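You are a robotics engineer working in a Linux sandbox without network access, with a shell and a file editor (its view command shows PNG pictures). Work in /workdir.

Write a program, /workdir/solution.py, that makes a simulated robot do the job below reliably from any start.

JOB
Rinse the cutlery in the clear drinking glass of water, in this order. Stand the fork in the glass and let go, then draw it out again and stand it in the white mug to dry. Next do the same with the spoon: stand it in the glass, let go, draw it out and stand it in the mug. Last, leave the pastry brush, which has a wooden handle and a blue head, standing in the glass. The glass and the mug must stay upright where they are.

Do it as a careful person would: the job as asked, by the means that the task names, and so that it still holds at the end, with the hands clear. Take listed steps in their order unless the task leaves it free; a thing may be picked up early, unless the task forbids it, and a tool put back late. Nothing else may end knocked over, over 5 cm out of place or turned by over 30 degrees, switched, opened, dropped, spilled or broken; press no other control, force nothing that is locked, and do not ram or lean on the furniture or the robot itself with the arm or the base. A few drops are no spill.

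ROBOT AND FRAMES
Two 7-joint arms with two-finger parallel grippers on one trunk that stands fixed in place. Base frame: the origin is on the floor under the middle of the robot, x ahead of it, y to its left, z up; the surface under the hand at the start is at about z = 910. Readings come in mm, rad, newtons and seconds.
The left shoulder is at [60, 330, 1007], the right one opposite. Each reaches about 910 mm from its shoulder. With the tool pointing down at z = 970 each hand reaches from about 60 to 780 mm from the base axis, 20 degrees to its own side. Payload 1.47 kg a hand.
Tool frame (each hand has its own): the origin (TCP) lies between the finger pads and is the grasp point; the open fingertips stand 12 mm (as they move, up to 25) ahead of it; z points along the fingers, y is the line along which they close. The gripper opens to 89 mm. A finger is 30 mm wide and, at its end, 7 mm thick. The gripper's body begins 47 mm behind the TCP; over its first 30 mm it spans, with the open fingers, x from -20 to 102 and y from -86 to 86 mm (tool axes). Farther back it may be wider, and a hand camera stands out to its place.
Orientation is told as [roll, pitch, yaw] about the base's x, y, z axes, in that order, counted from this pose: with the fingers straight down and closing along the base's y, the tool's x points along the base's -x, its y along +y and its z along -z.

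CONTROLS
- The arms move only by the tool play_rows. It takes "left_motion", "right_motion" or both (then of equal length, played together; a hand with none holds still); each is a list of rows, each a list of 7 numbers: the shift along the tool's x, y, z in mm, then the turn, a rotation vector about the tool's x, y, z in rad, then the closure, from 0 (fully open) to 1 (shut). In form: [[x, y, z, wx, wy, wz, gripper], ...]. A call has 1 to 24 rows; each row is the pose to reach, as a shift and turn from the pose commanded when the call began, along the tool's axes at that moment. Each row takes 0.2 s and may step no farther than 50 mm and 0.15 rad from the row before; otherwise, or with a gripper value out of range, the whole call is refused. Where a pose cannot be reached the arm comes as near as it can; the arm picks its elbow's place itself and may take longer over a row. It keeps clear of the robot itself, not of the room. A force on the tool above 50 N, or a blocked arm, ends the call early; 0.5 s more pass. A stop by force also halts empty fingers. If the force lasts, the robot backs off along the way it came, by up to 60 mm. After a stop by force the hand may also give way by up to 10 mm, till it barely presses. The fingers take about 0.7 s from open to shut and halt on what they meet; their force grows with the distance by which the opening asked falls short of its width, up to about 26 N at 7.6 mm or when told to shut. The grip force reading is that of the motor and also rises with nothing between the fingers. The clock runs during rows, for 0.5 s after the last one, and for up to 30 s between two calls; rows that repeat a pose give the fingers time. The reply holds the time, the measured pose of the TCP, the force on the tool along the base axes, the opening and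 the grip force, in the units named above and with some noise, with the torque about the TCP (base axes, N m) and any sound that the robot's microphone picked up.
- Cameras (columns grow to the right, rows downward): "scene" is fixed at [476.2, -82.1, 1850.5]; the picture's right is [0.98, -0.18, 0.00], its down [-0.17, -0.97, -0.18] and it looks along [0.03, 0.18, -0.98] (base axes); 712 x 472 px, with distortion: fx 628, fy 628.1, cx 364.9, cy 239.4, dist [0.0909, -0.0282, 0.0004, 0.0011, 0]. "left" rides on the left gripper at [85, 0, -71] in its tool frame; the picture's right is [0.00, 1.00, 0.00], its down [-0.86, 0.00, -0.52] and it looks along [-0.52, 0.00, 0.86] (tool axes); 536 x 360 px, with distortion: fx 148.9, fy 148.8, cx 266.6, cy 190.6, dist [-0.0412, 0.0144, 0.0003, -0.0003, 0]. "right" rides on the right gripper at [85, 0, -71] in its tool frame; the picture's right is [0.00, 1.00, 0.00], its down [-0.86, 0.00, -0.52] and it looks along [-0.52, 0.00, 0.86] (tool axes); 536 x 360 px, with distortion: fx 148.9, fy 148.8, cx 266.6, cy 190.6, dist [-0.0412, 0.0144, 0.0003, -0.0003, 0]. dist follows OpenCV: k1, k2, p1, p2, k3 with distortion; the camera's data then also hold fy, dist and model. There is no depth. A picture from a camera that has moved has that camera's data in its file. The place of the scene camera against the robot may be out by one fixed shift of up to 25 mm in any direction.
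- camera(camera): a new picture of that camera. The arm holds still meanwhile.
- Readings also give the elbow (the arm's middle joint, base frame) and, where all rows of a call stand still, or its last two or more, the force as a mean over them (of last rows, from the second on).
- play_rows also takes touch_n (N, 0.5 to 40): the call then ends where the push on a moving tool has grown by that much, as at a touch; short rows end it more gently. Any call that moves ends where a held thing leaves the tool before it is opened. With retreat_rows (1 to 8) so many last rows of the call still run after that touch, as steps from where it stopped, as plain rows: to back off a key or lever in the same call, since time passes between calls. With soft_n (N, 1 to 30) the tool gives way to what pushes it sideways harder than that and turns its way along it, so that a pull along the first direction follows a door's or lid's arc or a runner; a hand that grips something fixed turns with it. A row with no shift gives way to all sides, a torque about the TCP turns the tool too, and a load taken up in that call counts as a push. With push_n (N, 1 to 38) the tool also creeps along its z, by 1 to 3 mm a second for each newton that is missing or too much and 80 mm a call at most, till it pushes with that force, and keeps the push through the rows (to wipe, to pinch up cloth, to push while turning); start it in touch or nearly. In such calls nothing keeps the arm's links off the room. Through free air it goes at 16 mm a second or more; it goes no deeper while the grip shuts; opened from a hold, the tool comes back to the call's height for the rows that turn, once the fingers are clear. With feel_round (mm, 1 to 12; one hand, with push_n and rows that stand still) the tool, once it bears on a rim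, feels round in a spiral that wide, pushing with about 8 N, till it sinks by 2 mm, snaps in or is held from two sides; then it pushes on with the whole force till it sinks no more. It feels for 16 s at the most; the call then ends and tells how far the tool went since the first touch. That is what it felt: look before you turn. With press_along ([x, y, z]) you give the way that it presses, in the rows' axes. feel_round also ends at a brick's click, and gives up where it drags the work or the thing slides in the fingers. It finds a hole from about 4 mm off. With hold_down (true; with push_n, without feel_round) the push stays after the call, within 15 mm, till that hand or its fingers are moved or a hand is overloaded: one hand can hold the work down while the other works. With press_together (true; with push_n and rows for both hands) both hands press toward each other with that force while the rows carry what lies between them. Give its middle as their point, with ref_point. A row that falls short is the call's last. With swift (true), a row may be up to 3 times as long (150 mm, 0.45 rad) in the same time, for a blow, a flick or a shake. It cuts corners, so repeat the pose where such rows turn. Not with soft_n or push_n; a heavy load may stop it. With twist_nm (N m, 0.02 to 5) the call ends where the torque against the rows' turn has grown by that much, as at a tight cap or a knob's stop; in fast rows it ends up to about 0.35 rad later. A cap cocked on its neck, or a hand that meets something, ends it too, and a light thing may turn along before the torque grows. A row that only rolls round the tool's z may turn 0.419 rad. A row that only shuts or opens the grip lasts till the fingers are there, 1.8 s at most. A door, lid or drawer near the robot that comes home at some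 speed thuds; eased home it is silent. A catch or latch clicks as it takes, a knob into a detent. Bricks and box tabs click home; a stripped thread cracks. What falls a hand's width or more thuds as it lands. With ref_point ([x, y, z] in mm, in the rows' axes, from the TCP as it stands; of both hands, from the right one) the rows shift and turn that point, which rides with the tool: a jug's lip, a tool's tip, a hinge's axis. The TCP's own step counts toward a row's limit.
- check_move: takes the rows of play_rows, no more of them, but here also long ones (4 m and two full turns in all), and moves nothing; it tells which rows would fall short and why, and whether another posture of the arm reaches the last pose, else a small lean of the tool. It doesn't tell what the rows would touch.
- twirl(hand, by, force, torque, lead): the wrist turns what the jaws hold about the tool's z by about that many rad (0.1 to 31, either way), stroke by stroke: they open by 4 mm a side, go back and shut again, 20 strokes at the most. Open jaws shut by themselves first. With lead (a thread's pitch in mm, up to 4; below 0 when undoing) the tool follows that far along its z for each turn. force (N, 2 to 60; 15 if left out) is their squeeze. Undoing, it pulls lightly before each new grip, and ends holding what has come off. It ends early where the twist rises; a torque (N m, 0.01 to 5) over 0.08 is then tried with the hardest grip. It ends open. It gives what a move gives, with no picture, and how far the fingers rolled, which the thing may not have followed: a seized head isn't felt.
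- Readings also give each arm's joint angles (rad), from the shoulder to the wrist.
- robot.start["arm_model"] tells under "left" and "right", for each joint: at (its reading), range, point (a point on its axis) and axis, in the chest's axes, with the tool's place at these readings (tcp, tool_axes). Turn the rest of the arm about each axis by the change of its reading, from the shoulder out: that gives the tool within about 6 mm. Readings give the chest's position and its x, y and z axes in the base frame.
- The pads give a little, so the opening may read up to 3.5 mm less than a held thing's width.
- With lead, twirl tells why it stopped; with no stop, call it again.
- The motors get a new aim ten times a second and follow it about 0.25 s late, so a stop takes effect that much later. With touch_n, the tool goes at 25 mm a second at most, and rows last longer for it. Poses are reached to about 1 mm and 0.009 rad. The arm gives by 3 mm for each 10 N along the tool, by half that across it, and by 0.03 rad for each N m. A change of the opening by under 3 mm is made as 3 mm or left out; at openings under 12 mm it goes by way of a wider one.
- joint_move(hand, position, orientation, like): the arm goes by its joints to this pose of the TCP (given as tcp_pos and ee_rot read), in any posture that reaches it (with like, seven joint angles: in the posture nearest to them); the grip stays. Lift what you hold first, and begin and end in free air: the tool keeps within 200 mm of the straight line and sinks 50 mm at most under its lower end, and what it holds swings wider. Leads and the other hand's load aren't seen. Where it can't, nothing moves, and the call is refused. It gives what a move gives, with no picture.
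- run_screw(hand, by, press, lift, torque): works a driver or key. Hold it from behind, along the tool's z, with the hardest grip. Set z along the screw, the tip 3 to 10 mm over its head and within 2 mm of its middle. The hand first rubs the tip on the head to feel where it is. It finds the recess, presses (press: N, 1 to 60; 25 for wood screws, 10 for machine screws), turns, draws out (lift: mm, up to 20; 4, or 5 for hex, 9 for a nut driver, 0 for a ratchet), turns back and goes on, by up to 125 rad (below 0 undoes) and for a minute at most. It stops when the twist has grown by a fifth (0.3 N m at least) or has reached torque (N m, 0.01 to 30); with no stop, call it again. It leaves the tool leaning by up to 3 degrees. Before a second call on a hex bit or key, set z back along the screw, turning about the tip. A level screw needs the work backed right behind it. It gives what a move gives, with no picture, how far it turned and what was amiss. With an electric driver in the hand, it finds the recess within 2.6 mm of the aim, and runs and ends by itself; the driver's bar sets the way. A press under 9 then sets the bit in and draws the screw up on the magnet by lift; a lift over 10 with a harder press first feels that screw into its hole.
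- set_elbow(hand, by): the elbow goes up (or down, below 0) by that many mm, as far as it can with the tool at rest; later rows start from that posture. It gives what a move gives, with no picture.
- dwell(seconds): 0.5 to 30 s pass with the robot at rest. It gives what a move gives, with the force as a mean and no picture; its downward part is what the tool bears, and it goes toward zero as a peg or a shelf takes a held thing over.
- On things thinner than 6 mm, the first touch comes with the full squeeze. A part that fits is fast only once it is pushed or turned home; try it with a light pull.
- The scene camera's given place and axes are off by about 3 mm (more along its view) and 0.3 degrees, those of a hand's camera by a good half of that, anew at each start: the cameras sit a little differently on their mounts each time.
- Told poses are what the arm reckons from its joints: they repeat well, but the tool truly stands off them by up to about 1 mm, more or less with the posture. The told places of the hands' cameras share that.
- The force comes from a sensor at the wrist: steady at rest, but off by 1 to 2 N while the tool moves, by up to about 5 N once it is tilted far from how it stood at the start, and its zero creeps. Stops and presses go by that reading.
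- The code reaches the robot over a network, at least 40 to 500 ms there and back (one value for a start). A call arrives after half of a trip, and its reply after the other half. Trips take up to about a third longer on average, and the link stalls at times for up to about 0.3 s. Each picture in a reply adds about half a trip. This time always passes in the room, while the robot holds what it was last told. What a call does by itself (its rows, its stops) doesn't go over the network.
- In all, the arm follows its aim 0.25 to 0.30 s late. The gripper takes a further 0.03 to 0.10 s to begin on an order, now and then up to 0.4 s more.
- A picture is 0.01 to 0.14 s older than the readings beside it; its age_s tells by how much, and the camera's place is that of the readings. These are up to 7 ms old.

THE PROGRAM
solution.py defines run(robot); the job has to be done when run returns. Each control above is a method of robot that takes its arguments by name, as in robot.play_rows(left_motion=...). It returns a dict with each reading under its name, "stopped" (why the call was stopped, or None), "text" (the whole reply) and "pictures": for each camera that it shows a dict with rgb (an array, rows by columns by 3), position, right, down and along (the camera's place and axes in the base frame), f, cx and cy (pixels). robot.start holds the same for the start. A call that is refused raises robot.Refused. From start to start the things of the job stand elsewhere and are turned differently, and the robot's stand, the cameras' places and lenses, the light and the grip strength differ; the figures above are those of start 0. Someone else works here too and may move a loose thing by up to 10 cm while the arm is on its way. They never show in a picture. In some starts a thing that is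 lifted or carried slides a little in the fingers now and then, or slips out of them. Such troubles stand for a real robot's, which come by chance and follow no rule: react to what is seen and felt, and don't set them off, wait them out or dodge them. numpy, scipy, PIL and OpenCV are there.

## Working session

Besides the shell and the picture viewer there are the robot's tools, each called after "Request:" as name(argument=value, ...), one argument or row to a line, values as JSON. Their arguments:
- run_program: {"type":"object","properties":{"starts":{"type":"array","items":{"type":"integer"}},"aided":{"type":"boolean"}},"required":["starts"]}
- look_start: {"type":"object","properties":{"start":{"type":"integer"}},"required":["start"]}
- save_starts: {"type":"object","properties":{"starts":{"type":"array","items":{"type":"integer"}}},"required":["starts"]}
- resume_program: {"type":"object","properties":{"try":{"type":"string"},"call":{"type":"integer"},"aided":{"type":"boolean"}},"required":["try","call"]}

Start 0 reads:
clock: 0.0
left_tcp_pos: [363.0, 147.5, 1191.0]
left_ee_rot: [0.002, 0.002, 0.0]
left_force: [0.0, 0.0, 0.0]
left_ft_torque: [0.0, 0.0, 0.0]
left_gripper_width: 88.7
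left_grip_force: 0.2
left_joint angles: [1.185, -0.384, -0.459, 1.719, -0.169, 1.77, -2.419]
left_elbow: [57.1, 400.0, 1296.1]
right_tcp_pos: [373.5, -118.1, 1163.9]
right_ee_rot: [0.0, 0.0, 0.0]
right_force: [0.0, 0.0, 0.0]
right_ft_torque: [0.0, 0.0, 0.0]
right_gripper_width: 88.7
right_grip_force: 0.1
right_joint angles: [0.97, -0.302, -0.295, 1.766, -0.087, 1.663, -2.461]
right_elbow: [49.9, -371.0, 1302.0]
chest position: [-0.0, 0.0, 1007.0]
chest axes: [[1.0, 0.0, 0.0], [0.0, 1.0, 0.0], [0.0, 0.0, 1.0]]
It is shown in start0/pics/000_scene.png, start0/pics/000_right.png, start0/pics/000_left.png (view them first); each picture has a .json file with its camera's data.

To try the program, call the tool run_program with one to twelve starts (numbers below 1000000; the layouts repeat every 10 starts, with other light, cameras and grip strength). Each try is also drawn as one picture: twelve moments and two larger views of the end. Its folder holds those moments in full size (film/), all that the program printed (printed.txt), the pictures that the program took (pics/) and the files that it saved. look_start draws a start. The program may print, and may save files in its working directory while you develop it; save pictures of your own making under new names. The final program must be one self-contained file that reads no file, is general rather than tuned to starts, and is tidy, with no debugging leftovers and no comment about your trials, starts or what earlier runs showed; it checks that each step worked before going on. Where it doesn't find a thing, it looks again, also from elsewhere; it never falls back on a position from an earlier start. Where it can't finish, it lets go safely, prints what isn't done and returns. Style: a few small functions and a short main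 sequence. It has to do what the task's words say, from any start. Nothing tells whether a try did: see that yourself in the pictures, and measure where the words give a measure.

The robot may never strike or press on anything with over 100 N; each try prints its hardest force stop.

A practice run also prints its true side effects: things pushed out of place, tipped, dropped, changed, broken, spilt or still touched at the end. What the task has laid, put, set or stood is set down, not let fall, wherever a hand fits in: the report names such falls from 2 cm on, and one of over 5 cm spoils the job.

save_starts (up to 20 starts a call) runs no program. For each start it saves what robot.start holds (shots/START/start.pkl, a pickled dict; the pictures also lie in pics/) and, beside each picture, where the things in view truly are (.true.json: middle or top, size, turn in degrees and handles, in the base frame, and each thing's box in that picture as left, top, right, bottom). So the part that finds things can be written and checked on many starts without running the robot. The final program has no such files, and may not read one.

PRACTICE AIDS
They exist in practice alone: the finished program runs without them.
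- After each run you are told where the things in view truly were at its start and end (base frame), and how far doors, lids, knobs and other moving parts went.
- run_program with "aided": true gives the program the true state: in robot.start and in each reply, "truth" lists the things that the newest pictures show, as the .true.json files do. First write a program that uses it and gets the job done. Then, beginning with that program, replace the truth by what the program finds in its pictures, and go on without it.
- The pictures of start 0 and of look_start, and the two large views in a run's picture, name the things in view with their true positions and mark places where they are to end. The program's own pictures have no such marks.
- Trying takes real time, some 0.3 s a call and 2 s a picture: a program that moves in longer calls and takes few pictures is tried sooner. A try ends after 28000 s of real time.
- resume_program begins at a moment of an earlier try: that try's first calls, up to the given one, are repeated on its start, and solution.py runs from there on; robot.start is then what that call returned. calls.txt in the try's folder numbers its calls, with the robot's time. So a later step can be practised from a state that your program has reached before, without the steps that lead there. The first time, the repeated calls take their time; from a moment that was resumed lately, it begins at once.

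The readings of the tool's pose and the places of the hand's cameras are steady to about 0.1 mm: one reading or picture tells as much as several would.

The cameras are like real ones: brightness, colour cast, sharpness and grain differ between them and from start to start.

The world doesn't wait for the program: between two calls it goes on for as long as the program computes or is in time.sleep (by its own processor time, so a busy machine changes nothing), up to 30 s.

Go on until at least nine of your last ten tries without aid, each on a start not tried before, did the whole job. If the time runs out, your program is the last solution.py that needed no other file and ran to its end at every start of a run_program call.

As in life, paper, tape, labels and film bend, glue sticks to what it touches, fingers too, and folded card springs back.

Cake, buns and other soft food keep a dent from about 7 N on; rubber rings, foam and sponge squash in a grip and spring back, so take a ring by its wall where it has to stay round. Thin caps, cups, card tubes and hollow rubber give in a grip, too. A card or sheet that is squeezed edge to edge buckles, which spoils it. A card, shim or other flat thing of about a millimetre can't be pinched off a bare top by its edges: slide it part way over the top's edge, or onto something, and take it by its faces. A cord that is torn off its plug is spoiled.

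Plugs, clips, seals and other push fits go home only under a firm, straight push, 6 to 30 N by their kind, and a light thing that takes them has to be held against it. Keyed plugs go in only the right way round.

```bash
cd /workdir; ls -la . start0 start0/*; cat start0/pics/*.json; nproc; free -g; python3 -V
```

```text
.:
total 16
drwxr-xr-x  4 agent agent 4096 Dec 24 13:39 .
drwxr-xr-x 22 root  root  4096 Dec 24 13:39 ..
drwxr-xr-x  2 agent agent 4096 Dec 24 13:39 pics
drwxr-xr-x  3 agent agent 4096 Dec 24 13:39 start0

start0:
total 12
drwxr-xr-x 3 agent agent 4096 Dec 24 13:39 .
drwxr-xr-x 4 agent agent 4096 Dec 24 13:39 ..
drwxr-xr-x 2 agent agent 4096 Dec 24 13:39 pics

start0/pics:
total 992
drwxr-xr-x 2 agent agent   4096 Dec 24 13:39 .
drwxr-xr-x 3 agent agent   4096 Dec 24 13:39 ..
-rw-r--r-- 1 agent agent    271 Jan  1  1970 000_left.json
-rw-r--r-- 1 agent agent 257863 Jan  1  1970 000_left.png
-rw-r--r-- 1 agent agent    273 Jan  1  1970 000_right.json
-rw-r--r-- 1 agent agent 210216 Jan  1  1970 000_right.png
-rw-r--r-- 1 agent agent    272 Jan  1  1970 000_scene.json
-rw-r--r-- 1 agent agent 523559 Jan  1  1970 000_scene.png
{"position": [277.0, 147.6, 1261.6], "right": [-0.0017, 1.0, 0.0013], "down": [0.8576, 0.0008, 0.5142], "along": [0.5142, 0.0021, -0.8576], "f": 148.9, "cx": 266.6, "cy": 190.6, "fy": 148.8, "dist": [-0.0412, 0.0144, 0.0003, -0.0003, 0], "model": "radial", "age_s": 0.02}{"position": [289.1, -118.8, 1234.7], "right": [-0.0015, 1.0, 0.0002], "down": [0.8563, 0.0011, 0.5164], "along": [0.5164, 0.0009, -0.8563], "f": 148.9, "cx": 266.6, "cy": 190.6, "fy": 148.8, "dist": [-0.0412, 0.0144, 0.0003, -0.0003, 0], "model": "radial", "age_s": 0.048}{"position": [476.2, -82.1, 1850.5], "right": [0.9842, -0.1772, 0.0], "down": [-0.1743, -0.9685,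 -0.178], "along": [0.0315, 0.1752, -0.984], "f": 628.0, "cx": 364.9, "cy": 239.4, "fy": 628.1, "dist": [0.0909, -0.0282, 0.0004, 0.0011, 0], "model": "radial", "age_s": 0.026}2
               total        used        free      shared  buff/cache   available
Mem:               3           0           3           0           0           3
Swap:              0           0           0
Python 3.13.15
```

View /workdir/start0/pics/000_scene.png

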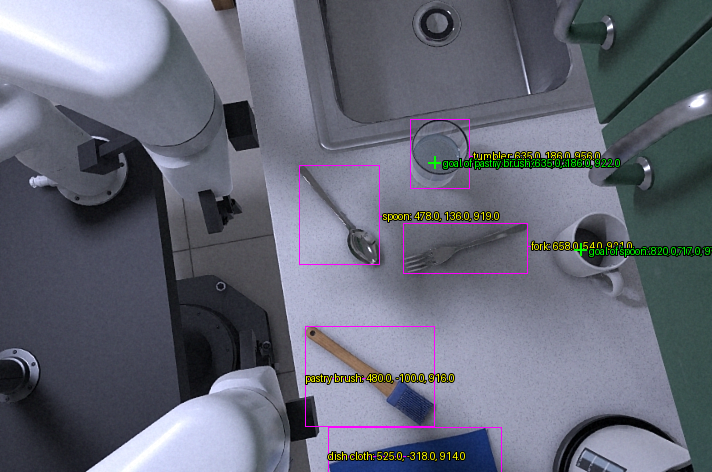

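View /workdir/start0/pics/000_right.png

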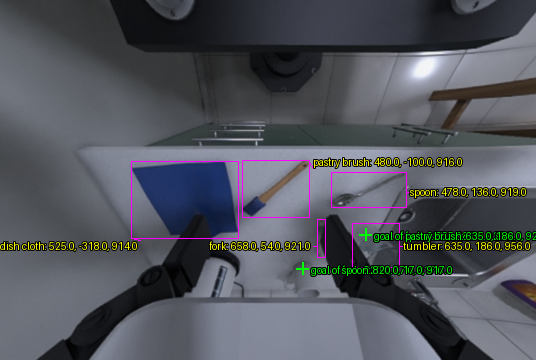

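View /workdir/start0/pics/000_left.png

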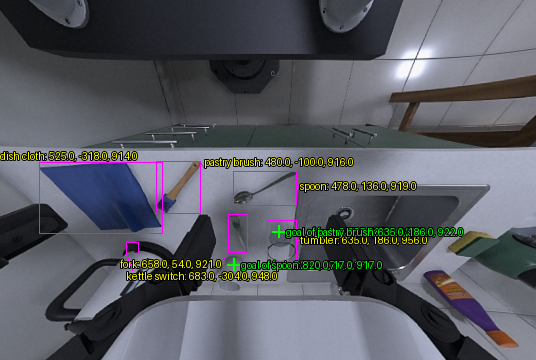

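Request:
save_starts(
  starts=[0,1,2,3,4,5,6,7,8,9,10,11,12,13,14,15,16,17,18,19],
)

```text
shots/0: start.pkl, pics/000_scene.true.json, pics/000_right.true.json, pics/000_left.true.json
shots/1: start.pkl, pics/000_scene.true.json, pics/000_right.true.json, pics/000_left.true.json
shots/2: start.pkl, pics/000_scene.true.json, pics/000_right.true.json, pics/000_left.true.json
shots/3: start.pkl, pics/000_scene.true.json, pics/000_right.true.json, pics/000_left.true.json
shots/4: start.pkl, pics/000_scene.true.json, pics/000_right.true.json, pics/000_left.true.json
shots/5: start.pkl, pics/000_scene.true.json, pics/000_right.true.json, pics/000_left.true.json
shots/6: start.pkl, pics/000_scene.true.json, pics/000_right.true.json, pics/000_left.true.json
shots/7: start.pkl, pics/000_scene.true.json, pics/000_right.true.json, pics/000_left.true.json
shots/8: start.pkl, pics/000_scene.true.json, pics/000_right.true.json, pics/000_left.true.json
shots/9: start.pkl, pics/000_scene.true.json, pics/000_right.true.json, pics/000_left.true.json
shots/10: start.pkl, pics/000_scene.true.json, pics/000_right.true.json, pics/000_left.true.json
shots/11: start.pkl, pics/000_scene.true.json, pics/000_right.true.json, pics/000_left.true.json
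shots/12: start.pkl, pics/000_scene.true.json, pics/000_right.true.json, pics/000_left.true.json
shots/13: start.pkl, pics/000_scene.true.json, pics/000_right.true.json, pics/000_left.true.json
shots/14: start.pkl, pics/000_scene.true.json, pics/000_right.true.json, pics/000_left.true.json
shots/15: start.pkl, pics/000_scene.true.json, pics/000_right.true.json, pics/000_left.true.json
shots/16: start.pkl, pics/000_scene.true.json, pics/000_right.true.json, pics/000_left.true.json
shots/17: start.pkl, pics/000_scene.true.json, pics/000_right.true.json, pics/000_left.true.json
shots/18: start.pkl, pics/000_scene.true.json, pics/000_right.true.json, pics/000_left.true.json
shots/19: start.pkl, pics/000_scene.true.json, pics/000_right.true.json, pics/000_left.true.json
```

```bash
cd /workdir; ls -R shots/0; cat shots/0/pics/000_scene.true.json; echo; cat shots/0/pics/000_left.true.json; python3 -c "
import pickle,numpy as np
s=pickle.load(open('shots/0/start.pkl','rb'))
for k,v in s.items():
    if k=='pictures':
        for c,p in v.items(): print(c,{a:(b if a!='rgb' else b.shape) for a,b in p.items()})
    else: print(k,repr(v))
"; pip list 2>/dev/null
```

```text
shots/0:
pics
start.pkl

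shots/0/pics:
000_left.json
000_left.png
000_left.true.json
000_right.json
000_right.png
000_right.true.json
000_scene.json
000_scene.png
000_scene.true.json
{"time_s": 0.0, "things": [{"name": "fork", "centre": [658.0, 54.0, 921.0], "size": [195.0, 25.0, 22.0], "yaw": -171.0, "tilt": 0, "foot_top_z": [910.0, 932.0], "handles": [[685.0, 58.0, 917.0]], "box": [403, 223, 527, 273]}, {"name": "tumbler", "top": [635.0, 186.0, 922.0], "size": [49.0, 49.0], "yaw": -119.0}, {"name": "mug", "top": [820.0, 17.0, 917.0], "size": [51.0, 51.0], "yaw": -78.0}, {"name": "spoon", "centre": [478.0, 136.0, 919.0], "size": [189.0, 39.0, 18.0], "yaw": -63.0, "tilt": 0, "foot_top_z": [910.0, 928.0], "handles": [[466.0, 159.0, 918.0]], "box": [299, 165, 379, 264]}, {"name": "pastry brush", "centre": [480.0, -100.0, 916.0], "size": [206.0, 36.0, 11.0], "yaw": -45.0, "tilt": 0, "foot_top_z": [910.0, 921.0], "handles": [[453.0, -73.0, 915.0]], "box": [305, 326, 434, 426]}, {"name": "dish cloth", "centre": [525.0, -318.0, 914.0], "corners": [[646.0, -419.0, 913.0], [630.0, -204.0, 913.0], [405.0, -213.0, 916.0], [420.0, -438.0, 913.0]], "top_z": 932.0, "own_corners": [[405.0, -213.0, 916.0], [420.0, -438.0, 913.0], [646.0, -419.0, 913.0], [630.0, -204.0, 913.0]], "lies_open": 0.99, "box": [328, 427, 501, 481]}, {"name": "tumbler", "centre": [635.0, 186.0, 956.0], "size": [80.0, 78.0, 92.0], "yaw": -119.0, "tilt": 0, "foot_top_z": [910.0, 1002.0], "box": [410, 119, 469, 188]}, {"name": "kettle switch", "centre": [683.0, -304.0, 948.0], "handles": [[678.0, -304.0, 952.0]], "moves": "turns", "axis": [0.0, -1.0, 0.0], "pivot": [722.0, -304.0, 948.0], "now": 0.0, "shut_open": [0.0, 14.0]}]}
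{"time_s": 0.0, "things": [{"name": "fork", "centre": [658.0, 54.0, 921.0], "size": [195.0, 25.0, 22.0], "yaw": -171.0, "tilt": 0, "foot_top_z": [910.0, 932.0], "handles": [[685.0, 58.0, 917.0]], "box": [228, 214, 247, 252]}, {"name": "tumbler", "top": [635.0, 186.0, 922.0], "size": [49.0, 49.0], "yaw": -119.0}, {"name": "mug", "top": [820.0, 17.0, 917.0], "size": [51.0, 51.0], "yaw": -78.0}, {"name": "spoon", "centre": [478.0, 136.0, 919.0], "size": [189.0, 39.0, 18.0], "yaw": -63.0, "tilt": 0, "foot_top_z": [910.0, 928.0], "handles": [[466.0, 159.0, 918.0]], "box": [233, 171, 296, 205]}, {"name": "pastry brush", "centre": [480.0, -100.0, 916.0], "size": [206.0, 36.0, 11.0], "yaw": -45.0, "tilt": 0, "foot_top_z": [910.0, 921.0], "handles": [[453.0, -73.0, 915.0]], "box": [156, 161, 200, 213]}, {"name": "dish cloth", "centre": [525.0, -318.0, 914.0], "corners": [[646.0, -419.0, 913.0], [630.0, -204.0, 913.0], [405.0, -213.0, 916.0], [420.0, -438.0, 913.0]], "top_z": 932.0, "own_corners": [[405.0, -213.0, 916.0], [420.0, -438.0, 913.0], [646.0, -419.0, 913.0], [630.0, -204.0, 913.0]], "lies_open": 0.99, "box": [39, 162, 162, 233]}, {"name": "tumbler", "centre": [635.0, 186.0, 956.0], "size": [80.0, 78.0, 92.0], "yaw": -119.0, "tilt": 0, "foot_top_z": [910.0, 1002.0], "box": [267, 220, 296, 261]}, {"name": "kettle switch", "centre": [683.0, -304.0, 948.0], "handles": [[678.0, -304.0, 952.0]], "moves": "turns", "axis": [0.0, -1.0, 0.0], "pivot": [722.0, -304.0, 948.0], "now": 0.0, "shut_open": [0.0, 14.0], "box": [126, 242, 138, 253]}]}stopped None
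text 'clock: 0.0\nleft_tcp_pos: [363.0, 147.5, 1191.0]\nleft_ee_rot: [0.002, 0.002, 0.0]\nleft_force: [0.0, 0.0, 0.0]\nleft_ft_torque: [0.0, 0.0, 0.0]\nleft_gripper_width: 88.7\nleft_grip_force: 0.2\nleft_joint angles: [1.185, -0.384, -0.459, 1.719, -0.169, 1.77, -2.419]\nleft_elbow: [57.1, 400.0, 1296.1]\nright_tcp_pos: [373.5, -118.1, 1163.9]\nright_ee_rot: [0.0, 0.0, 0.0]\nright_force: [0.0, 0.0, 0.0]\nright_ft_torque: [0.0, 0.0, 0.0]\nright_gripper_width: 88.7\nright_grip_force: 0.1\nright_joint angles: [0.97, -0.302, -0.295, 1.766, -0.087, 1.663, -2.461]\nright_elbow: [49.9, -371.0, 1302.0]\nchest position: [-0.0, 0.0, 1007.0]\nchest axes: [[1.0, 0.0, 0.0], [0.0, 1.0, 0.0], [0.0, 0.0, 1.0]]'
clock 0.0
left_tcp_pos [363.0, 147.5, 1191.0]
left_ee_rot [0.002, 0.002, 0.0]
left_force [0.0, 0.0, 0.0]
left_ft_torque [0.0, 0.0, 0.0]
left_gripper_width 88.7
left_grip_force 0.2
left_joint angles [1.185, -0.384, -0.459, 1.719, -0.169, 1.77, -2.419]
left_elbow [57.1, 400.0, 1296.1]
right_tcp_pos [373.5, -118.1, 1163.9]
right_ee_rot [0.0, 0.0, 0.0]
right_force [0.0, 0.0, 0.0]
right_ft_torque [0.0, 0.0, 0.0]
right_gripper_width 88.7
right_grip_force 0.1
right_joint angles [0.97, -0.302, -0.295, 1.766, -0.087, 1.663, -2.461]
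right_elbow [49.9, -371.0, 1302.0]
chest position [-0.0, 0.0, 1007.0]
chest axes [[1.0, 0.0, 0.0], [0.0, 1.0, 0.0], [0.0, 0.0, 1.0]]
scene {'position': array([ 476.2,  -82.1, 1850.5]), 'right': array([ 0.9842, -0.1772,  0.    ]), 'down': array([-0.1743, -0.9685, -0.178 ]), 'along': array([ 0.0315,  0.1752, -0.984 ]), 'f': 628.0, 'cx': 364.9, 'cy': 239.4, 'fy': 628.1, 'dist': array([ 0.0909, -0.0282,  0.0004,  0.0011,  0.    ]), 'model': 'radial', 'age_s': 0.026, 'rgb': (472, 712, 3)}
right {'position': array([ 289.1, -118.8, 1234.7]), 'right': array([-1.5e-03,  1.0e+00,  2.0e-04]), 'down': array([0.8563, 0.0011, 0.5164]), 'along': array([ 0.5164,  0.0009, -0.8563]), 'f': 148.9, 'cx': 266.6, 'cy': 190.6, 'fy': 148.8, 'dist': array([-0.0412,  0.0144,  0.0003, -0.0003,  0.    ]), 'model': 'radial', 'age_s': 0.048, 'rgb': (360, 536, 3)}
left {'position': array([ 277. ,  147.6, 1261.6]), 'right': array([-0.0017,  1.    ,  0.0013]), 'down': array([8.576e-01, 8.000e-04, 5.142e-01]), 'along': array([ 0.5142,  0.0021, -0.8576]), 'f': 148.9, 'cx': 266.6, 'cy': 190.6, 'fy': 148.8, 'dist': array([-0.0412,  0.0144,  0.0003, -0.0003,  0.    ]), 'model': 'radial', 'age_s': 0.02, 'rgb': (360, 536, 3)}
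arm_model {'left': {'at': [1.1849, -0.38327, -0.45885, 1.7188, -0.16947, 1.76907, -2.4199], 'range': [[-3.05433, 3.05433], [-2.02458, 2.05949], [-3.05433, 3.05433], [-0.05236, 3.15905], [-3.05433, 3.05433], [-1.65806, 3.10669], [-3.05433, 3.05433]], 'point': [[60.0, 330.0, 0.0], [60.0, 330.0, 0.0], [18.7, 431.5, 271.7], [56.7, 399.8, 289.3], [306.4, 197.5, 431.0], [306.4, 197.5, 431.0], [363.2, 147.4, 333.8]], 'axis': [[0.0, 0.0, -1.0], [0.9264, 0.3764, 0.0], [0.1408, -0.3465, -0.9274], [0.6759, 0.7181, -0.1657], [-0.7362, 0.6481, -0.1949], [0.6608, 0.7506, -0.0002], [0.0018, -0.0012, 1.0]], 'slides': [False, False, False, False, False, False, False], 'tcp': [363.0, 147.6, 184.0], 'tool_axes': [[-1.0, 0.0001, 0.0018], [0.0001, 1.0, 0.0012], [-0.0018, 0.0012, -1.0]]}, 'right': {'at': [0.97058, -0.30177, -0.29426, 1.76627, -0.08674, 1.66382, -2.46074], 'range': [[-3.05433, 3.05433], [-2.02458, 2.05949], [-3.05433, 3.05433], [-0.05236, 3.15905], [-3.05433, 3.05433], [-1.65806, 3.10669], [-3.05433, 3.05433]], 'point': [[60.0, -330.0, 0.0], [60.0, -330.0, 0.0], [10.8, -401.8, 279.8], [50.5, -370.9, 294.7], [314.1, -166.0, 403.6], [314.1, -166.0, 403.6], [373.2, -118.2, 306.7]], 'axis': [[0.0, 0.0, 1.0], [-0.8252, 0.5649, 0.0], [-0.1679, -0.2452, 0.9548], [-0.6332, 0.7692, 0.0862], [0.7738, 0.6265, 0.0936], [-0.6293, 0.7772, -0.0001], [0.0006, 0.0004, -1.0]], 'slides': [False, False, False, False, False, False, False], 'tcp': [373.3, -118.1, 156.9], 'tool_axes': [[-1.0, 0.0002, -0.0006], [0.0002, 1.0, 0.0004], [0.0006, 0.0004, -1.0]]}}
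```

```bash
cd /workdir; python3 -c "
import json,pickle
for i in range(20):
    t=json.load(open(f'shots/{i}/pics/000_scene.true.json'))
    s=pickle.load(open(f'shots/{i}/start.pkl','rb'))
    print(i,s['left_tcp_pos'],s['right_tcp_pos'],s['chest position'],s['scene']['position'] if 'scene' in s else None, s['scene']['f'])
    for o in t['things']:
        if o['name'] in('kettle switch',): continue
        print('   ',o['name'],o.get('centre',o.get('top')),o.get('size'),o.get('yaw'),o.get('foot_top_z'),o.get('handles'))
" | head -230; python3 -c "
from PIL import Image
import pickle
for k in range(3):
  im=Image.new('RGB',(712*2,472*2))
  for j in range(4):
    i=k*4+j
    s=pickle.load(open(f'shots/{i}/start.pkl','rb'))
    im.paste(Image.fromarray(s['scene']['rgb']),(712*(j%2),472*(j//2)))
  im.save(f'/tmp/m{k}.png')
"; python3 -c "import scipy,cv2,numpy;print(scipy.__version__,cv2.__version__,numpy.__version__)"
```

```text
1.16.1 4.12.0 2.3.5Traceback (most recent call last):
  File "<string>", line 6, in <module>
    print(i,s['left_tcp_pos'],s['right_tcp_pos'],s['chest position'],s['scene']['position'] if 'scene' in s else None, s['scene']['f'])
                                                                                                                       ~^^^^^^^^^
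KeyError: 'scene'
Traceback (most recent call last):
  File "<string>", line 9, in <module>
    im.paste(Image.fromarray(s['scene']['rgb']),(712*(j%2),472*(j//2)))
                             ~^^^^^^^^^
KeyError: 'scene'
```

View /tmp/m0.png

```text
The path /tmp/m0.png does not exist. Please provide a valid path.
```

View /tmp/m1.png

```text
The path /tmp/m1.png does not exist. Please provide a valid path.
```

View /tmp/m2.png

```text
The path /tmp/m2.png does not exist. Please provide a valid path.
```

```bash
cd /workdir; python3 -c "
import json,pickle
for i in range(20):
    t=json.load(open(f'shots/{i}/pics/000_scene.true.json'))
    s=pickle.load(open(f'shots/{i}/start.pkl','rb'))
    c=s['pictures']['scene']
    print(i,s['left_tcp_pos'],s['right_tcp_pos'],s['chest position'],c['position'],c['along'], c['f'],c['rgb'].shape,s['pictures']['left']['f'])
    for o in t['things']:
        if o['name'] in('kettle switch',): continue
        print('   ',o['name'],o.get('centre',o.get('top')),o.get('size'),o.get('yaw'),o.get('foot_top_z'),o.get('handles'))
" | head -230; python3 -c "
from PIL import Image
import pickle
for k in range(3):
  im=Image.new('RGB',(712*2,472*2))
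  for j in range(4):
    i=k*4+j
    s=pickle.load(open(f'shots/{i}/start.pkl','rb'))
    im.paste(Image.fromarray(s['pictures']['scene']['rgb']),(712*(j%2),472*(j//2)))
  im.save(f'/tmp/m{k}.png')
"
```

```text
0 [363.0, 147.5, 1191.0] [373.5, -118.1, 1163.9] [-0.0, 0.0, 1007.0] [ 476.2  -82.1 1850.5] [ 0.0315  0.1752 -0.984 ] 628.0 (472, 712, 3) 148.9
    fork [658.0, 54.0, 921.0] [195.0, 25.0, 22.0] -171.0 [910.0, 932.0] [[685.0, 58.0, 917.0]]
    tumbler [635.0, 186.0, 922.0] [49.0, 49.0] -119.0 None None
    mug [820.0, 17.0, 917.0] [51.0, 51.0] -78.0 None None
    spoon [478.0, 136.0, 919.0] [189.0, 39.0, 18.0] -63.0 [910.0, 928.0] [[466.0, 159.0, 918.0]]
    pastry brush [480.0, -100.0, 916.0] [206.0, 36.0, 11.0] -45.0 [910.0, 921.0] [[453.0, -73.0, 915.0]]
    dish cloth [525.0, -318.0, 914.0] None None None None
    tumbler [635.0, 186.0, 956.0] [80.0, 78.0, 92.0] -119.0 [910.0, 1002.0] None
1 [376.0, 111.1, 1214.0] [341.7, -190.9, 1188.9] [-0.1, -0.1, 1007.1] [ 377.7 -185.6 1807.7] [ 0.0056  0.2269 -0.9739] 628.0 (472, 712, 3) 148.9
    fork [483.0, 56.0, 921.0] [195.0, 25.0, 22.0] -94.0 [910.0, 932.0] [[485.0, 83.0, 917.0]]
    tumbler [558.0, 123.0, 922.0] [49.0, 49.0] -97.0 None None
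    mug [579.0, -134.0, 917.0] [51.0, 51.0] 18.0 None None
    spoon [390.0, 50.0, 919.0] [189.0, 39.0, 18.0] -78.0 [910.0, 928.0] [[385.0, 76.0, 918.0]]
    pastry brush [430.0, -150.0, 916.0] [206.0, 36.0, 11.0] -45.0 [910.0, 921.0] [[403.0, -123.0, 915.0]]
    tumbler [558.0, 123.0, 956.0] [80.0, 78.0, 92.0] -97.0 [910.0, 1002.0] None
    mug [596.0, -129.0, 957.0] [116.0, 78.0, 95.0] 18.0 [910.0, 1005.0] [[647.0, -112.0, 965.0]]
    dish cloth [475.0, -368.0, 914.0] None None None None
    kettle lid [743.0, -358.0, 1125.0] None None None [[750.0, -343.0, 1148.0]]
2 [375.5, 271.0, 1141.2] [385.2, -72.8, 1196.4] [0.0, 0.0, 1007.0] [ 251.1  170.6 1806.2] [ 0.2302 -0.1965 -0.9531] 549.0 (472, 712, 3) 148.9
    fork [514.0, 184.0, 921.0] [195.0, 25.0, 22.0] 55.0 [910.0, 932.0] [[498.0, 162.0, 917.0]]
    tumbler [672.0, 132.0, 922.0] [49.0, 49.0] -114.0 None None
    mug [619.0, -39.0, 917.0] [51.0, 51.0] 116.0 None None
    spoon [400.0, 140.0, 919.0] [189.0, 39.0, 18.0] -90.0 [910.0, 928.0] [[400.0, 166.0, 918.0]]
    pastry brush [413.0, -59.0, 916.0] [206.0, 36.0, 11.0] 11.0 [910.0, 921.0] [[375.0, -67.0, 915.0]]
    mug [611.0, -23.0, 957.0] [116.0, 78.0, 95.0] 116.0 [910.0, 1005.0] [[588.0, 25.0, 965.0]]
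    dish cloth [475.0, -268.0, 914.0] None None None None
    tumbler [672.0, 132.0, 956.0] [80.0, 78.0, 92.0] -114.0 [910.0, 1002.0] None
    kettle lid [743.0, -258.0, 1125.0] None None None [[750.0, -243.0, 1148.0]]
3 [307.3, 645.0, 1135.1] [381.7, -88.8, 1184.4] [-0.1, -0.1, 1007.1] [  28.8  379.5 2266.9] [ 0.2888 -0.2536 -0.9232] 628.0 (472, 712, 3) 148.9
    fork [527.0, 226.0, 922.0] [195.0, 25.0, 22.0] -140.0 [909.0, 935.0] [[548.0, 243.0, 919.0]]
    tumbler [862.0, 98.0, 922.0] [49.0, 49.0] 116.0 None None
    mug [590.0, -24.0, 917.0] [51.0, 51.0] -55.0 None None
    spoon [390.0, 245.0, 919.0] [189.0, 39.0, 18.0] -78.0 [910.0, 928.0] [[384.0, 271.0, 918.0]]
    pastry brush [400.0, -72.0, 916.0] [206.0, 36.0, 11.0] 30.0 [910.0, 921.0] [[366.0, -91.0, 915.0]]
    mug [600.0, -39.0, 957.0] [116.0, 78.0, 95.0] -55.0 [910.0, 1005.0] [[631.0, -82.0, 965.0]]
    dish cloth [475.0, -268.0, 914.0] None None None None
    kettle lid [743.0, -258.0, 1125.0] None None None [[750.0, -243.0, 1148.0]]
    kettle [728.0, -282.0, 1024.0] [219.0, 156.0, 196.0] -120.0 [926.0, 1122.0] [[681.0, -363.0, 1039.0]]
4 [326.9, 214.7, 1206.3] [385.9, -66.5, 1200.3] [0.0, -0.2, 1007.0] [ 281.4  130.3 1870.9] [ 0.0605 -0.1064 -0.9925] 581.2 (472, 712, 3) 148.9
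    fork [447.0, 174.0, 921.0] [195.0, 25.0, 22.0] 64.0 [910.0, 932.0] [[435.0, 149.0, 917.0]]
    tumbler [683.0, 142.0, 922.0] [49.0, 49.0] -24.0 None None
    mug [578.0, -37.0, 917.0] [51.0, 51.0] 63.0 None None
    spoon [300.0, 155.0, 919.0] [189.0, 39.0, 18.0] 89.0 [910.0, 928.0] [[300.0, 129.0, 918.0]]
    pastry brush [365.0, -63.0, 916.0] [206.0, 36.0, 11.0] -33.0 [910.0, 921.0] [[332.0, -42.0, 915.0]]
    mug [586.0, -21.0, 957.0] [116.0, 78.0, 95.0] 63.0 [910.0, 1005.0] [[610.0, 27.0, 965.0]]
    dish cloth [425.0, -268.0, 914.0] None None None None
    kettle lid [693.0, -258.0, 1125.0] None None None [[700.0, -243.0, 1148.0]]
    kettle [678.0, -282.0, 1024.0] [219.0, 156.0, 196.0] -120.0 [926.0, 1122.0] [[631.0, -363.0, 1039.0]]
    tumbler [683.0, 142.0, 956.0] [80.0, 78.0, 92.0] -24.0 [910.0, 1002.0] None
5 [395.3, 241.2, 1159.7] [310.3, -79.7, 1237.1] [-0.1, 0.0, 1007.1] [ 191.3  -55.  1836.5] [ 0.3228  0.1809 -0.929 ] 517.0 (472, 712, 3) 148.9
    fork [611.0, 218.0, 921.0] [195.0, 25.0, 22.0] 26.0 [910.0, 932.0] [[586.0, 206.0, 917.0]]
    tumbler [759.0, -8.0, 922.0] [49.0, 49.0] 146.0 None None
    mug [627.0, 40.0, 917.0] [51.0, 51.0] 92.0 None None
    spoon [413.0, 216.0, 920.0] [189.0, 39.0, 18.0] -133.0 [905.0, 935.0] [[431.0, 236.0, 920.0]]
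    pastry brush [436.0, 4.0, 916.0] [206.0, 36.0, 11.0] -1.0 [910.0, 921.0] [[397.0, 5.0, 915.0]]
    mug [626.0, 58.0, 957.0] [116.0, 78.0, 95.0] 92.0 [910.0, 1005.0] [[625.0, 111.0, 965.0]]
    dish cloth [475.0, -268.0, 914.0] None None None None
6 [327.0, 214.5, 1232.1] [368.6, -132.4, 1143.6] [-0.2, 0.2, 1006.9] [ 351.2   -7.6 1898.2] [ 0.0377  0.0742 -0.9965] 628.0 (472, 712, 3) 148.9
    fork [500.0, 111.0, 921.0] [195.0, 25.0, 22.0] -68.0 [910.0, 932.0] [[490.0, 136.0, 917.0]]
    tumbler [818.0, 139.0, 922.0] [49.0, 49.0] 16.0 None None
    mug [713.0, -82.0, 917.0] [51.0, 51.0] -104.0 None None
    spoon [360.0, 169.0, 919.0] [189.0, 39.0, 18.0] 81.0 [910.0, 928.0] [[356.0, 143.0, 918.0]]
    pastry brush [432.0, -57.0, 916.0] [206.0, 36.0, 11.0] 175.0 [910.0, 921.0] [[470.0, -60.0, 915.0]]
    dish cloth [475.0, -318.0, 914.0] None None None None
    mug [709.0, -99.0, 957.0] [116.0, 78.0, 95.0] -104.0 [910.0, 1005.0] [[695.0, -151.0, 965.0]]
    kettle lid [743.0, -308.0, 1125.0] None None None [[750.0, -293.0, 1148.0]]
    top sink unit drawer [574.0, -228.0, 787.0] None None None [[330.0, -228.0, 805.0]]
    kettle [728.0, -332.0, 1024.0] [219.0, 156.0, 196.0] -120.0 [926.0, 1122.0] [[681.0, -413.0, 1039.0]]
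7 [333.8, 204.7, 1150.0] [375.8, -111.1, 1209.2] [0.1, 0.1, 1007.2] [ 306.9   61.3 1890.9] [ 0.1446  0.0166 -0.9893] 461.1 (472, 712, 3) 148.9
    fork [489.0, 170.0, 921.0] [195.0, 25.0, 22.0] -91.0 [910.0, 932.0] [[489.0, 197.0, 917.0]]
    tumbler [809.0, 189.0, 922.0] [49.0, 49.0] 136.0 None None
    mug [771.0, -18.0, 917.0] [51.0, 51.0] 65.0 None None
    spoon [365.0, 106.0, 919.0] [189.0, 39.0, 18.0] 74.0 [910.0, 928.0] [[358.0, 81.0, 918.0]]
    pastry brush [523.0, -45.0, 916.0] [206.0, 36.0, 11.0] 169.0 [910.0, 921.0] [[561.0, -52.0, 915.0]]
    dish cloth [475.0, -268.0, 914.0] None None None None
    kettle lid [743.0, -258.0, 1125.0] None None None [[750.0, -243.0, 1148.0]]
    kettle [728.0, -282.0, 1024.0] [219.0, 156.0, 196.0] -120.0 [926.0, 1122.0] [[681.0, -363.0, 1039.0]]
8 [366.1, 140.2, 1217.3] [366.3, -139.3, 1166.9] [-0.0, -0.0, 1007.0] [ 255.5  -73.4 2208.8] [ 0.2051  0.0494 -0.9775] 628.0 (472, 712, 3) 148.9
    fork [629.0, 144.0, 921.0] [195.0, 25.0, 22.0] -177.0 [910.0, 932.0] [[656.0, 145.0, 917.0]]
    tumbler [821.0, 144.0, 922.0] [49.0, 49.0] 133.0 None None
    mug [755.0, -57.0, 917.0] [51.0, 51.0] 174.0 None None
    spoon [467.0, 23.0, 919.0] [189.0, 39.0, 18.0] -160.0 [910.0, 928.0] [[492.0, 32.0, 918.0]]
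    pastry brush [518.0, -99.0, 916.0] [206.0, 36.0, 11.0] -157.0 [910.0, 921.0] [[554.0, -84.0, 915.0]]
    dish cloth [525.0, -318.0, 914.0] None None None None
    mug [737.0, -55.0, 957.0] [116.0, 78.0, 95.0] 174.0 [910.0, 1005.0] [[684.0, -49.0, 965.0]]
9 [324.4, 219.4, 1228.6] [378.3, -100.9, 1221.2] [0.1, -0.0, 1007.0] [ 355.    63.4 1913.2] [ 0.0981 -0.0195 -0.995 ] 464.2 (472, 712, 3) 148.9
    fork [491.0, 150.0, 921.0] [195.0, 25.0, 22.0] 98.0 [910.0, 932.0] [[495.0, 123.0, 917.0]]
    tumbler [635.0, 173.0, 922.0] [49.0, 49.0] 131.0 None None
    mug [800.0, -76.0, 917.0] [51.0, 51.0] 89.0 None None
    spoon [407.0, 167.0, 919.0] [189.0, 39.0, 18.0] 99.0 [910.0, 928.0] [[411.0, 141.0, 918.0]]
    pastry brush [515.0, -31.0, 916.0] [206.0, 36.0, 11.0] 147.0 [910.0, 921.0] [[548.0, -52.0, 915.0]]
    dish cloth [475.0, -268.0, 914.0] None None None None
    kettle lid [743.0, -258.0, 1125.0] None None None [[750.0, -243.0, 1148.0]]
    tumbler [635.0, 173.0, 956.0] [80.0, 78.0, 92.0] 131.0 [910.0, 1002.0] None
10 [352.0, 172.1, 1230.8] [365.8, -139.3, 1200.7] [-0.0, -0.1, 1007.1] [ 477.5  110.8 1852.4] [ 0.0107 -0.0955 -0.9954] 628.0 (472, 712, 3) 148.9
    fork [658.0, 54.0, 921.0] [195.0, 25.0, 22.0] -171.0 [910.0, 932.0] [[685.0, 58.0, 917.0]]
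    tumbler [635.0, 186.0, 922.0] [49.0, 49.0] -119.0 None None
    mug [820.0, 17.0, 917.0] [51.0, 51.0] -78.0 None None
    spoon [478.0, 136.0, 919.0] [189.0, 39.0, 18.0] -63.0 [910.0, 928.0] [[466.0, 159.0, 918.0]]
    pastry brush [480.0, -100.0, 916.0] [206.0, 36.0, 11.0] -45.0 [910.0, 921.0] [[453.0, -73.0, 915.0]]
    dish cloth [525.0, -318.0, 914.0] None None None None
    tumbler [635.0, 186.0, 956.0] [80.0, 78.0, 92.0] -119.0 [910.0, 1002.0] None
11 [368.9, 129.1, 1156.4] [355.9, -163.3, 1161.2] [-0.0, -0.0, 1006.9] [ 470.9   14.4 1814.2] [-0.0891 -0.0808 -0.9927] 502.0 (472, 712, 3) 148.9
    fork [483.0, 56.0, 921.0] [195.0, 25.0, 22.0] -94.0 [910.0, 932.0] [[485.0, 83.0, 917.0]]
    tumbler [558.0, 123.0, 922.0] [49.0, 49.0] -97.0 None None
    mug [579.0, -134.0, 917.0] [51.0, 51.0] 18.0 None None
    spoon [390.0, 50.0, 919.0] [189.0, 39.0, 18.0] -78.0 [910.0, 928.0] [[385.0, 76.0, 918.0]]
    pastry brush [430.0, -150.0, 916.0] [206.0, 36.0, 11.0] -45.0 [910.0, 921.0] [[403.0, -123.0, 915.0]]
    tumbler [558.0, 123.0, 956.0] [80.0, 78.0, 92.0] -97.0 [910.0, 1002.0] None
    mug [596.0, -129.0, 957.0] [116.0, 78.0, 95.0] 18.0 [910.0, 1005.0] [[647.0, -112.0, 965.0]]
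    dish cloth [475.0, -368.0, 914.0] None None None None
    kettle lid [743.0, -358.0, 1125.0] None None None [[750.0, -343.0, 1148.0]]
    top sink unit drawer [574.0, -278.0, 787.0] None None None [[330.0, -278.0, 805.0]]
12 [337.6, 198.5, 1200.1] [376.8, -107.3, 1222.2] [0.1, 0.0, 1007.0] [ 458.7  364.3 1773.9] [ 5.000e-04 -3.710e-01 -9.287e-01] 628.0 (472, 712, 3) 148.9
    fork [514.0, 184.0, 921.0] [195.0, 25.0, 22.0] 55.0 [910.0, 932.0] [[498.0, 162.0, 917.0]]
    tumbler [672.0, 132.0, 922.0] [49.0, 49.0] -114.0 None None
    spoon [400.0, 140.0, 919.0] [189.0, 39.0, 18.0] -90.0 [910.0, 928.0] [[400.0, 166.0, 918.0]]
    pastry brush [413.0, -59.0, 916.0] [206.0, 36.0, 11.0] 11.0 [910.0, 921.0] [[375.0, -67.0, 915.0]]
    dish cloth [475.0, -268.0, 914.0] None None None None
    mug [611.0, -23.0, 957.0] [116.0, 78.0, 95.0] 116.0 [910.0, 1005.0] [[588.0, 25.0, 965.0]]
    kettle lid [743.0, -258.0, 1125.0] None None None [[750.0, -243.0, 1148.0]]
    tumbler [672.0, 132.0, 956.0] [80.0, 78.0, 92.0] -114.0 [910.0, 1002.0] None
13 [339.3, 193.8, 1196.2] [378.6, -102.2, 1147.9] [-0.1, -0.1, 1007.0] [ 338.3  290.6 1887.4] [ 0.0794 -0.2564 -0.9633] 569.6 (472, 712, 3) 148.9
    fork [527.0, 226.0, 922.0] [195.0, 25.0, 22.0] -140.0 [909.0, 935.0] [[548.0, 243.0, 919.0]]
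    tumbler [862.0, 98.0, 922.0] [49.0, 49.0] 116.0 None None
    mug [590.0, -24.0, 917.0] [51.0, 51.0] -55.0 None None
    spoon [390.0, 245.0, 919.0] [189.0, 39.0, 18.0] -78.0 [910.0, 928.0] [[384.0, 271.0, 918.0]]
    pastry brush [400.0, -72.0, 916.0] [206.0, 36.0, 11.0] 30.0 [910.0, 921.0] [[366.0, -91.0, 915.0]]
    mug [600.0, -39.0, 957.0] [116.0, 78.0, 95.0] -55.0 [910.0, 1005.0] [[631.0, -82.0, 965.0]]
    dish cloth [475.0, -268.0, 914.0] None None None None
    kettle lid [743.0, -258.0, 1125.0] None None None [[750.0, -243.0, 1148.0]]
    top sink unit drawer [574.0, -178.0, 787.0] None None None [[330.0, -178.0, 805.0]]
    kettle [728.0, -282.0, 1024.0] [219.0, 156.0, 196.0] -120.0 [926.0, 1122.0] [[681.0, -363.0, 1039.0]]
14 [344.7, 186.2, 1135.4] [457.8, -70.5, 1146.5] [-0.1, 0.1, 1007.1] [ 209.3   81.5 1860.4] [ 0.1782 -0.0573 -0.9823] 404.6 (472, 712, 3) 148.9
    fork [447.0, 174.0, 921.0] [195.0, 25.0, 22.0] 64.0 [910.0, 932.0] [[435.0, 149.0, 917.0]]
    tumbler [683.0, 142.0, 922.0] [49.0, 49.0] -24.0 None None
    spoon [300.0, 155.0, 919.0] [189.0, 39.0, 18.0] 89.0 [910.0, 928.0] [[300.0, 129.0, 918.0]]
    pastry brush [365.0, -63.0, 916.0] [206.0, 36.0, 11.0] -33.0 [910.0, 921.0] [[332.0, -42.0, 915.0]]
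    mug [586.0, -21.0, 957.0] [116.0, 78.0, 95.0] 63.0 [910.0, 1005.0] [[610.0, 27.0, 965.0]]
    kettle lid [693.0, -258.0, 1125.0] None None None [[700.0, -243.0, 1148.0]]
    dish cloth [425.0, -268.0, 914.0] None None None None
    kettle [678.0, -282.0, 1024.0] [219.0, 156.0, 196.0] -120.0 [926.0, 1122.0] [[631.0, -363.0, 1039.0]]
    tumbler [683.0, 142.0, 956.0] [80.0, 78.0, 92.0] -24.0 [910.0, 1002.0] None
    kettle base [694.0, -255.0, 921.0] [179.0, 179.0, 23.0] -120.0 [910.0, 933.0] None
    top sink unit drawer [524.0, -178.0, 787.0] None None None [[280.0, -178.0, 805.0]]
    kettle base cord [839.0, -202.0, 950.0] None None None None
15 [324.6, 220.4, 1134.0] [376.3, -108.7, 1146.4] [0.1, -0.0, 1007.0] [ 444.4  414.7 1831.9] [ 0.0118 -0.3697 -0.9291] 628.0 (472, 712, 3) 148.9
    fork [611.0, 218.0, 921.0] [195.0, 25.0, 22.0] 26.0 [910.0, 932.0] [[586.0, 206.0, 917.0]]
    tumbler [759.0, -8.0, 922.0] [49.0, 49.0] 146.0 None None
    mug [627.0, 40.0, 917.0] [51.0, 51.0] 92.0 None None
    spoon [413.0, 216.0, 920.0] [189.0, 39.0, 18.0] -133.0 [905.0, 935.0] [[431.0, 236.0, 920.0]]
    pastry brush [436.0, 4.0, 916.0] [206.0, 36.0, 11.0] -1.0 [910.0, 921.0] [[397.0, 5.0, 915.0]]
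    dish cloth [475.0, -268.0, 914.0] None None None None
    mug [626.0, 58.0, 957.0] [116.0, 78.0, 95.0] 92.0 [910.0, 1005.0] [[625.0, 111.0, 965.0]]
    kettle lid [743.0, -258.0, 1125.0] None None None [[750.0, -243.0, 1148.0]]
    top sink unit drawer [575.0, -178.0, 787.0] None None None [[330.0, -178.0, 805.0]]
    kettle [728.0, -282.0, 1024.0] [219.0, 156.0, 196.0] -120.0 [926.0, 1122.0] [[681.0, -363.0, 1039.0]]
    tumbler [759.0, -8.0, 956.0] [80.0, 78.0, 92.0] 146.0 [910.0, 1002.0] None
16 [350.3, 174.9, 1236.3] [362.3, -149.4, 1232.6] [-0.0, 0.0, 1007.1] [ 310.4  125.9 1892. ] [ 0.1369 -0.1115 -0.9843] 409.3 (472, 712, 3) 148.9
    fork [500.0, 111.0, 921.0] [195.0, 25.0, 22.0] -68.0 [910.0, 932.0] [[490.0, 136.0, 917.0]]
    tumbler [818.0, 139.0, 922.0] [49.0, 49.0] 16.0 None None
    mug [713.0, -82.0, 917.0] [51.0, 51.0] -104.0 None None
    spoon [360.0, 169.0, 919.0] [189.0, 39.0, 18.0] 81.0 [910.0, 928.0] [[356.0, 143.0, 918.0]]
    pastry brush [432.0, -57.0, 916.0] [206.0, 36.0, 11.0] 175.0 [910.0, 921.0] [[470.0, -60.0, 915.0]]
    dish cloth [475.0, -318.0, 914.0] None None None None
    kettle lid [743.0, -308.0, 1125.0] None None None [[750.0, -293.0, 1148.0]]
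17 [345.2, 184.6, 1138.7] [375.1, -115.4, 1229.8] [0.0, 0.0, 1007.0] [ 229.6    4.7 1867.2] [ 0.2456  0.0643 -0.9672] 491.1 (472, 712, 3) 148.9
    fork [489.0, 170.0, 921.0] [195.0, 25.0, 22.0] -91.0 [910.0, 932.0] [[489.0, 197.0, 917.0]]
    tumbler [809.0, 189.0, 922.0] [49.0, 49.0] 136.0 None None
    mug [771.0, -18.0, 917.0] [51.0, 51.0] 65.0 None None
    spoon [365.0, 106.0, 919.0] [189.0, 39.0, 18.0] 74.0 [910.0, 928.0] [[358.0, 81.0, 918.0]]
    pastry brush [523.0, -45.0, 916.0] [206.0, 36.0, 11.0] 169.0 [910.0, 921.0] [[561.0, -52.0, 915.0]]
    dish cloth [475.0, -268.0, 914.0] None None None None
    kettle lid [743.0, -258.0, 1125.0] None None None [[750.0, -243.0, 1148.0]]
18 [352.9, 170.1, 1219.5] [356.8, -161.2, 1194.1] [-0.0, 0.1, 1007.1] [ 474.3  155.4 1879. ] [ 0.0081 -0.1823 -0.9832] 628.0 (472, 712, 3) 148.9
    fork [629.0, 144.0, 921.0] [195.0, 25.0, 22.0] -177.0 [910.0, 932.0] [[656.0, 145.0, 917.0]]
    tumbler [821.0, 144.0, 922.0] [49.0, 49.0] 133.0 None None
    mug [755.0, -57.0, 917.0] [51.0, 51.0] 174.0 None None
    spoon [467.0, 23.0, 919.0] [189.0, 39.0, 18.0] -160.0 [910.0, 928.0] [[492.0, 32.0, 918.0]]
    pastry brush [518.0, -99.0, 916.0] [206.0, 36.0, 11.0] -157.0 [910.0, 921.0] [[554.0, -84.0, 915.0]]
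    dish cloth [525.0, -318.0, 914.0] None None None None
19 [320.7, 224.9, 1210.9] [384.9, -71.8, 1187.0] [-0.1, -0.1, 1006.9] [ 226.1   39.8 1880.9] [ 0.2445  0.0072 -0.9696] 526.6 (472, 712, 3) 148.9
    fork [491.0, 150.0, 921.0] [195.0, 25.0, 22.0] 98.0 [910.0, 932.0] [[495.0, 123.0, 917.0]]
    tumbler [635.0, 173.0, 922.0] [49.0, 49.0] 131.0 None None
    mug [800.0, -76.0, 917.0] [51.0, 51.0] 89.0 None None
    spoon [407.0, 167.0, 919.0] [189.0, 39.0, 18.0] 99.0 [910.0, 928.0] [[411.0, 141.0, 918.0]]
    pastry brush [515.0, -31.0, 916.0] [206.0, 36.0, 11.0] 147.0 [910.0, 921.0] [[548.0, -52.0, 915.0]]
    dish cloth [475.0, -268.0, 914.0] None None None None
    kettle lid [743.0, -258.0, 1125.0] None None None [[750.0, -243.0, 1148.0]]
    tumbler [635.0, 173.0, 956.0] [80.0, 78.0, 92.0] 131.0 [910.0, 1002.0] None
    kettle [728.0, -282.0, 1024.0] [219.0, 156.0, 196.0] -120.0 [926.0, 1122.0] [[681.0, -363.0, 1039.0]]
```

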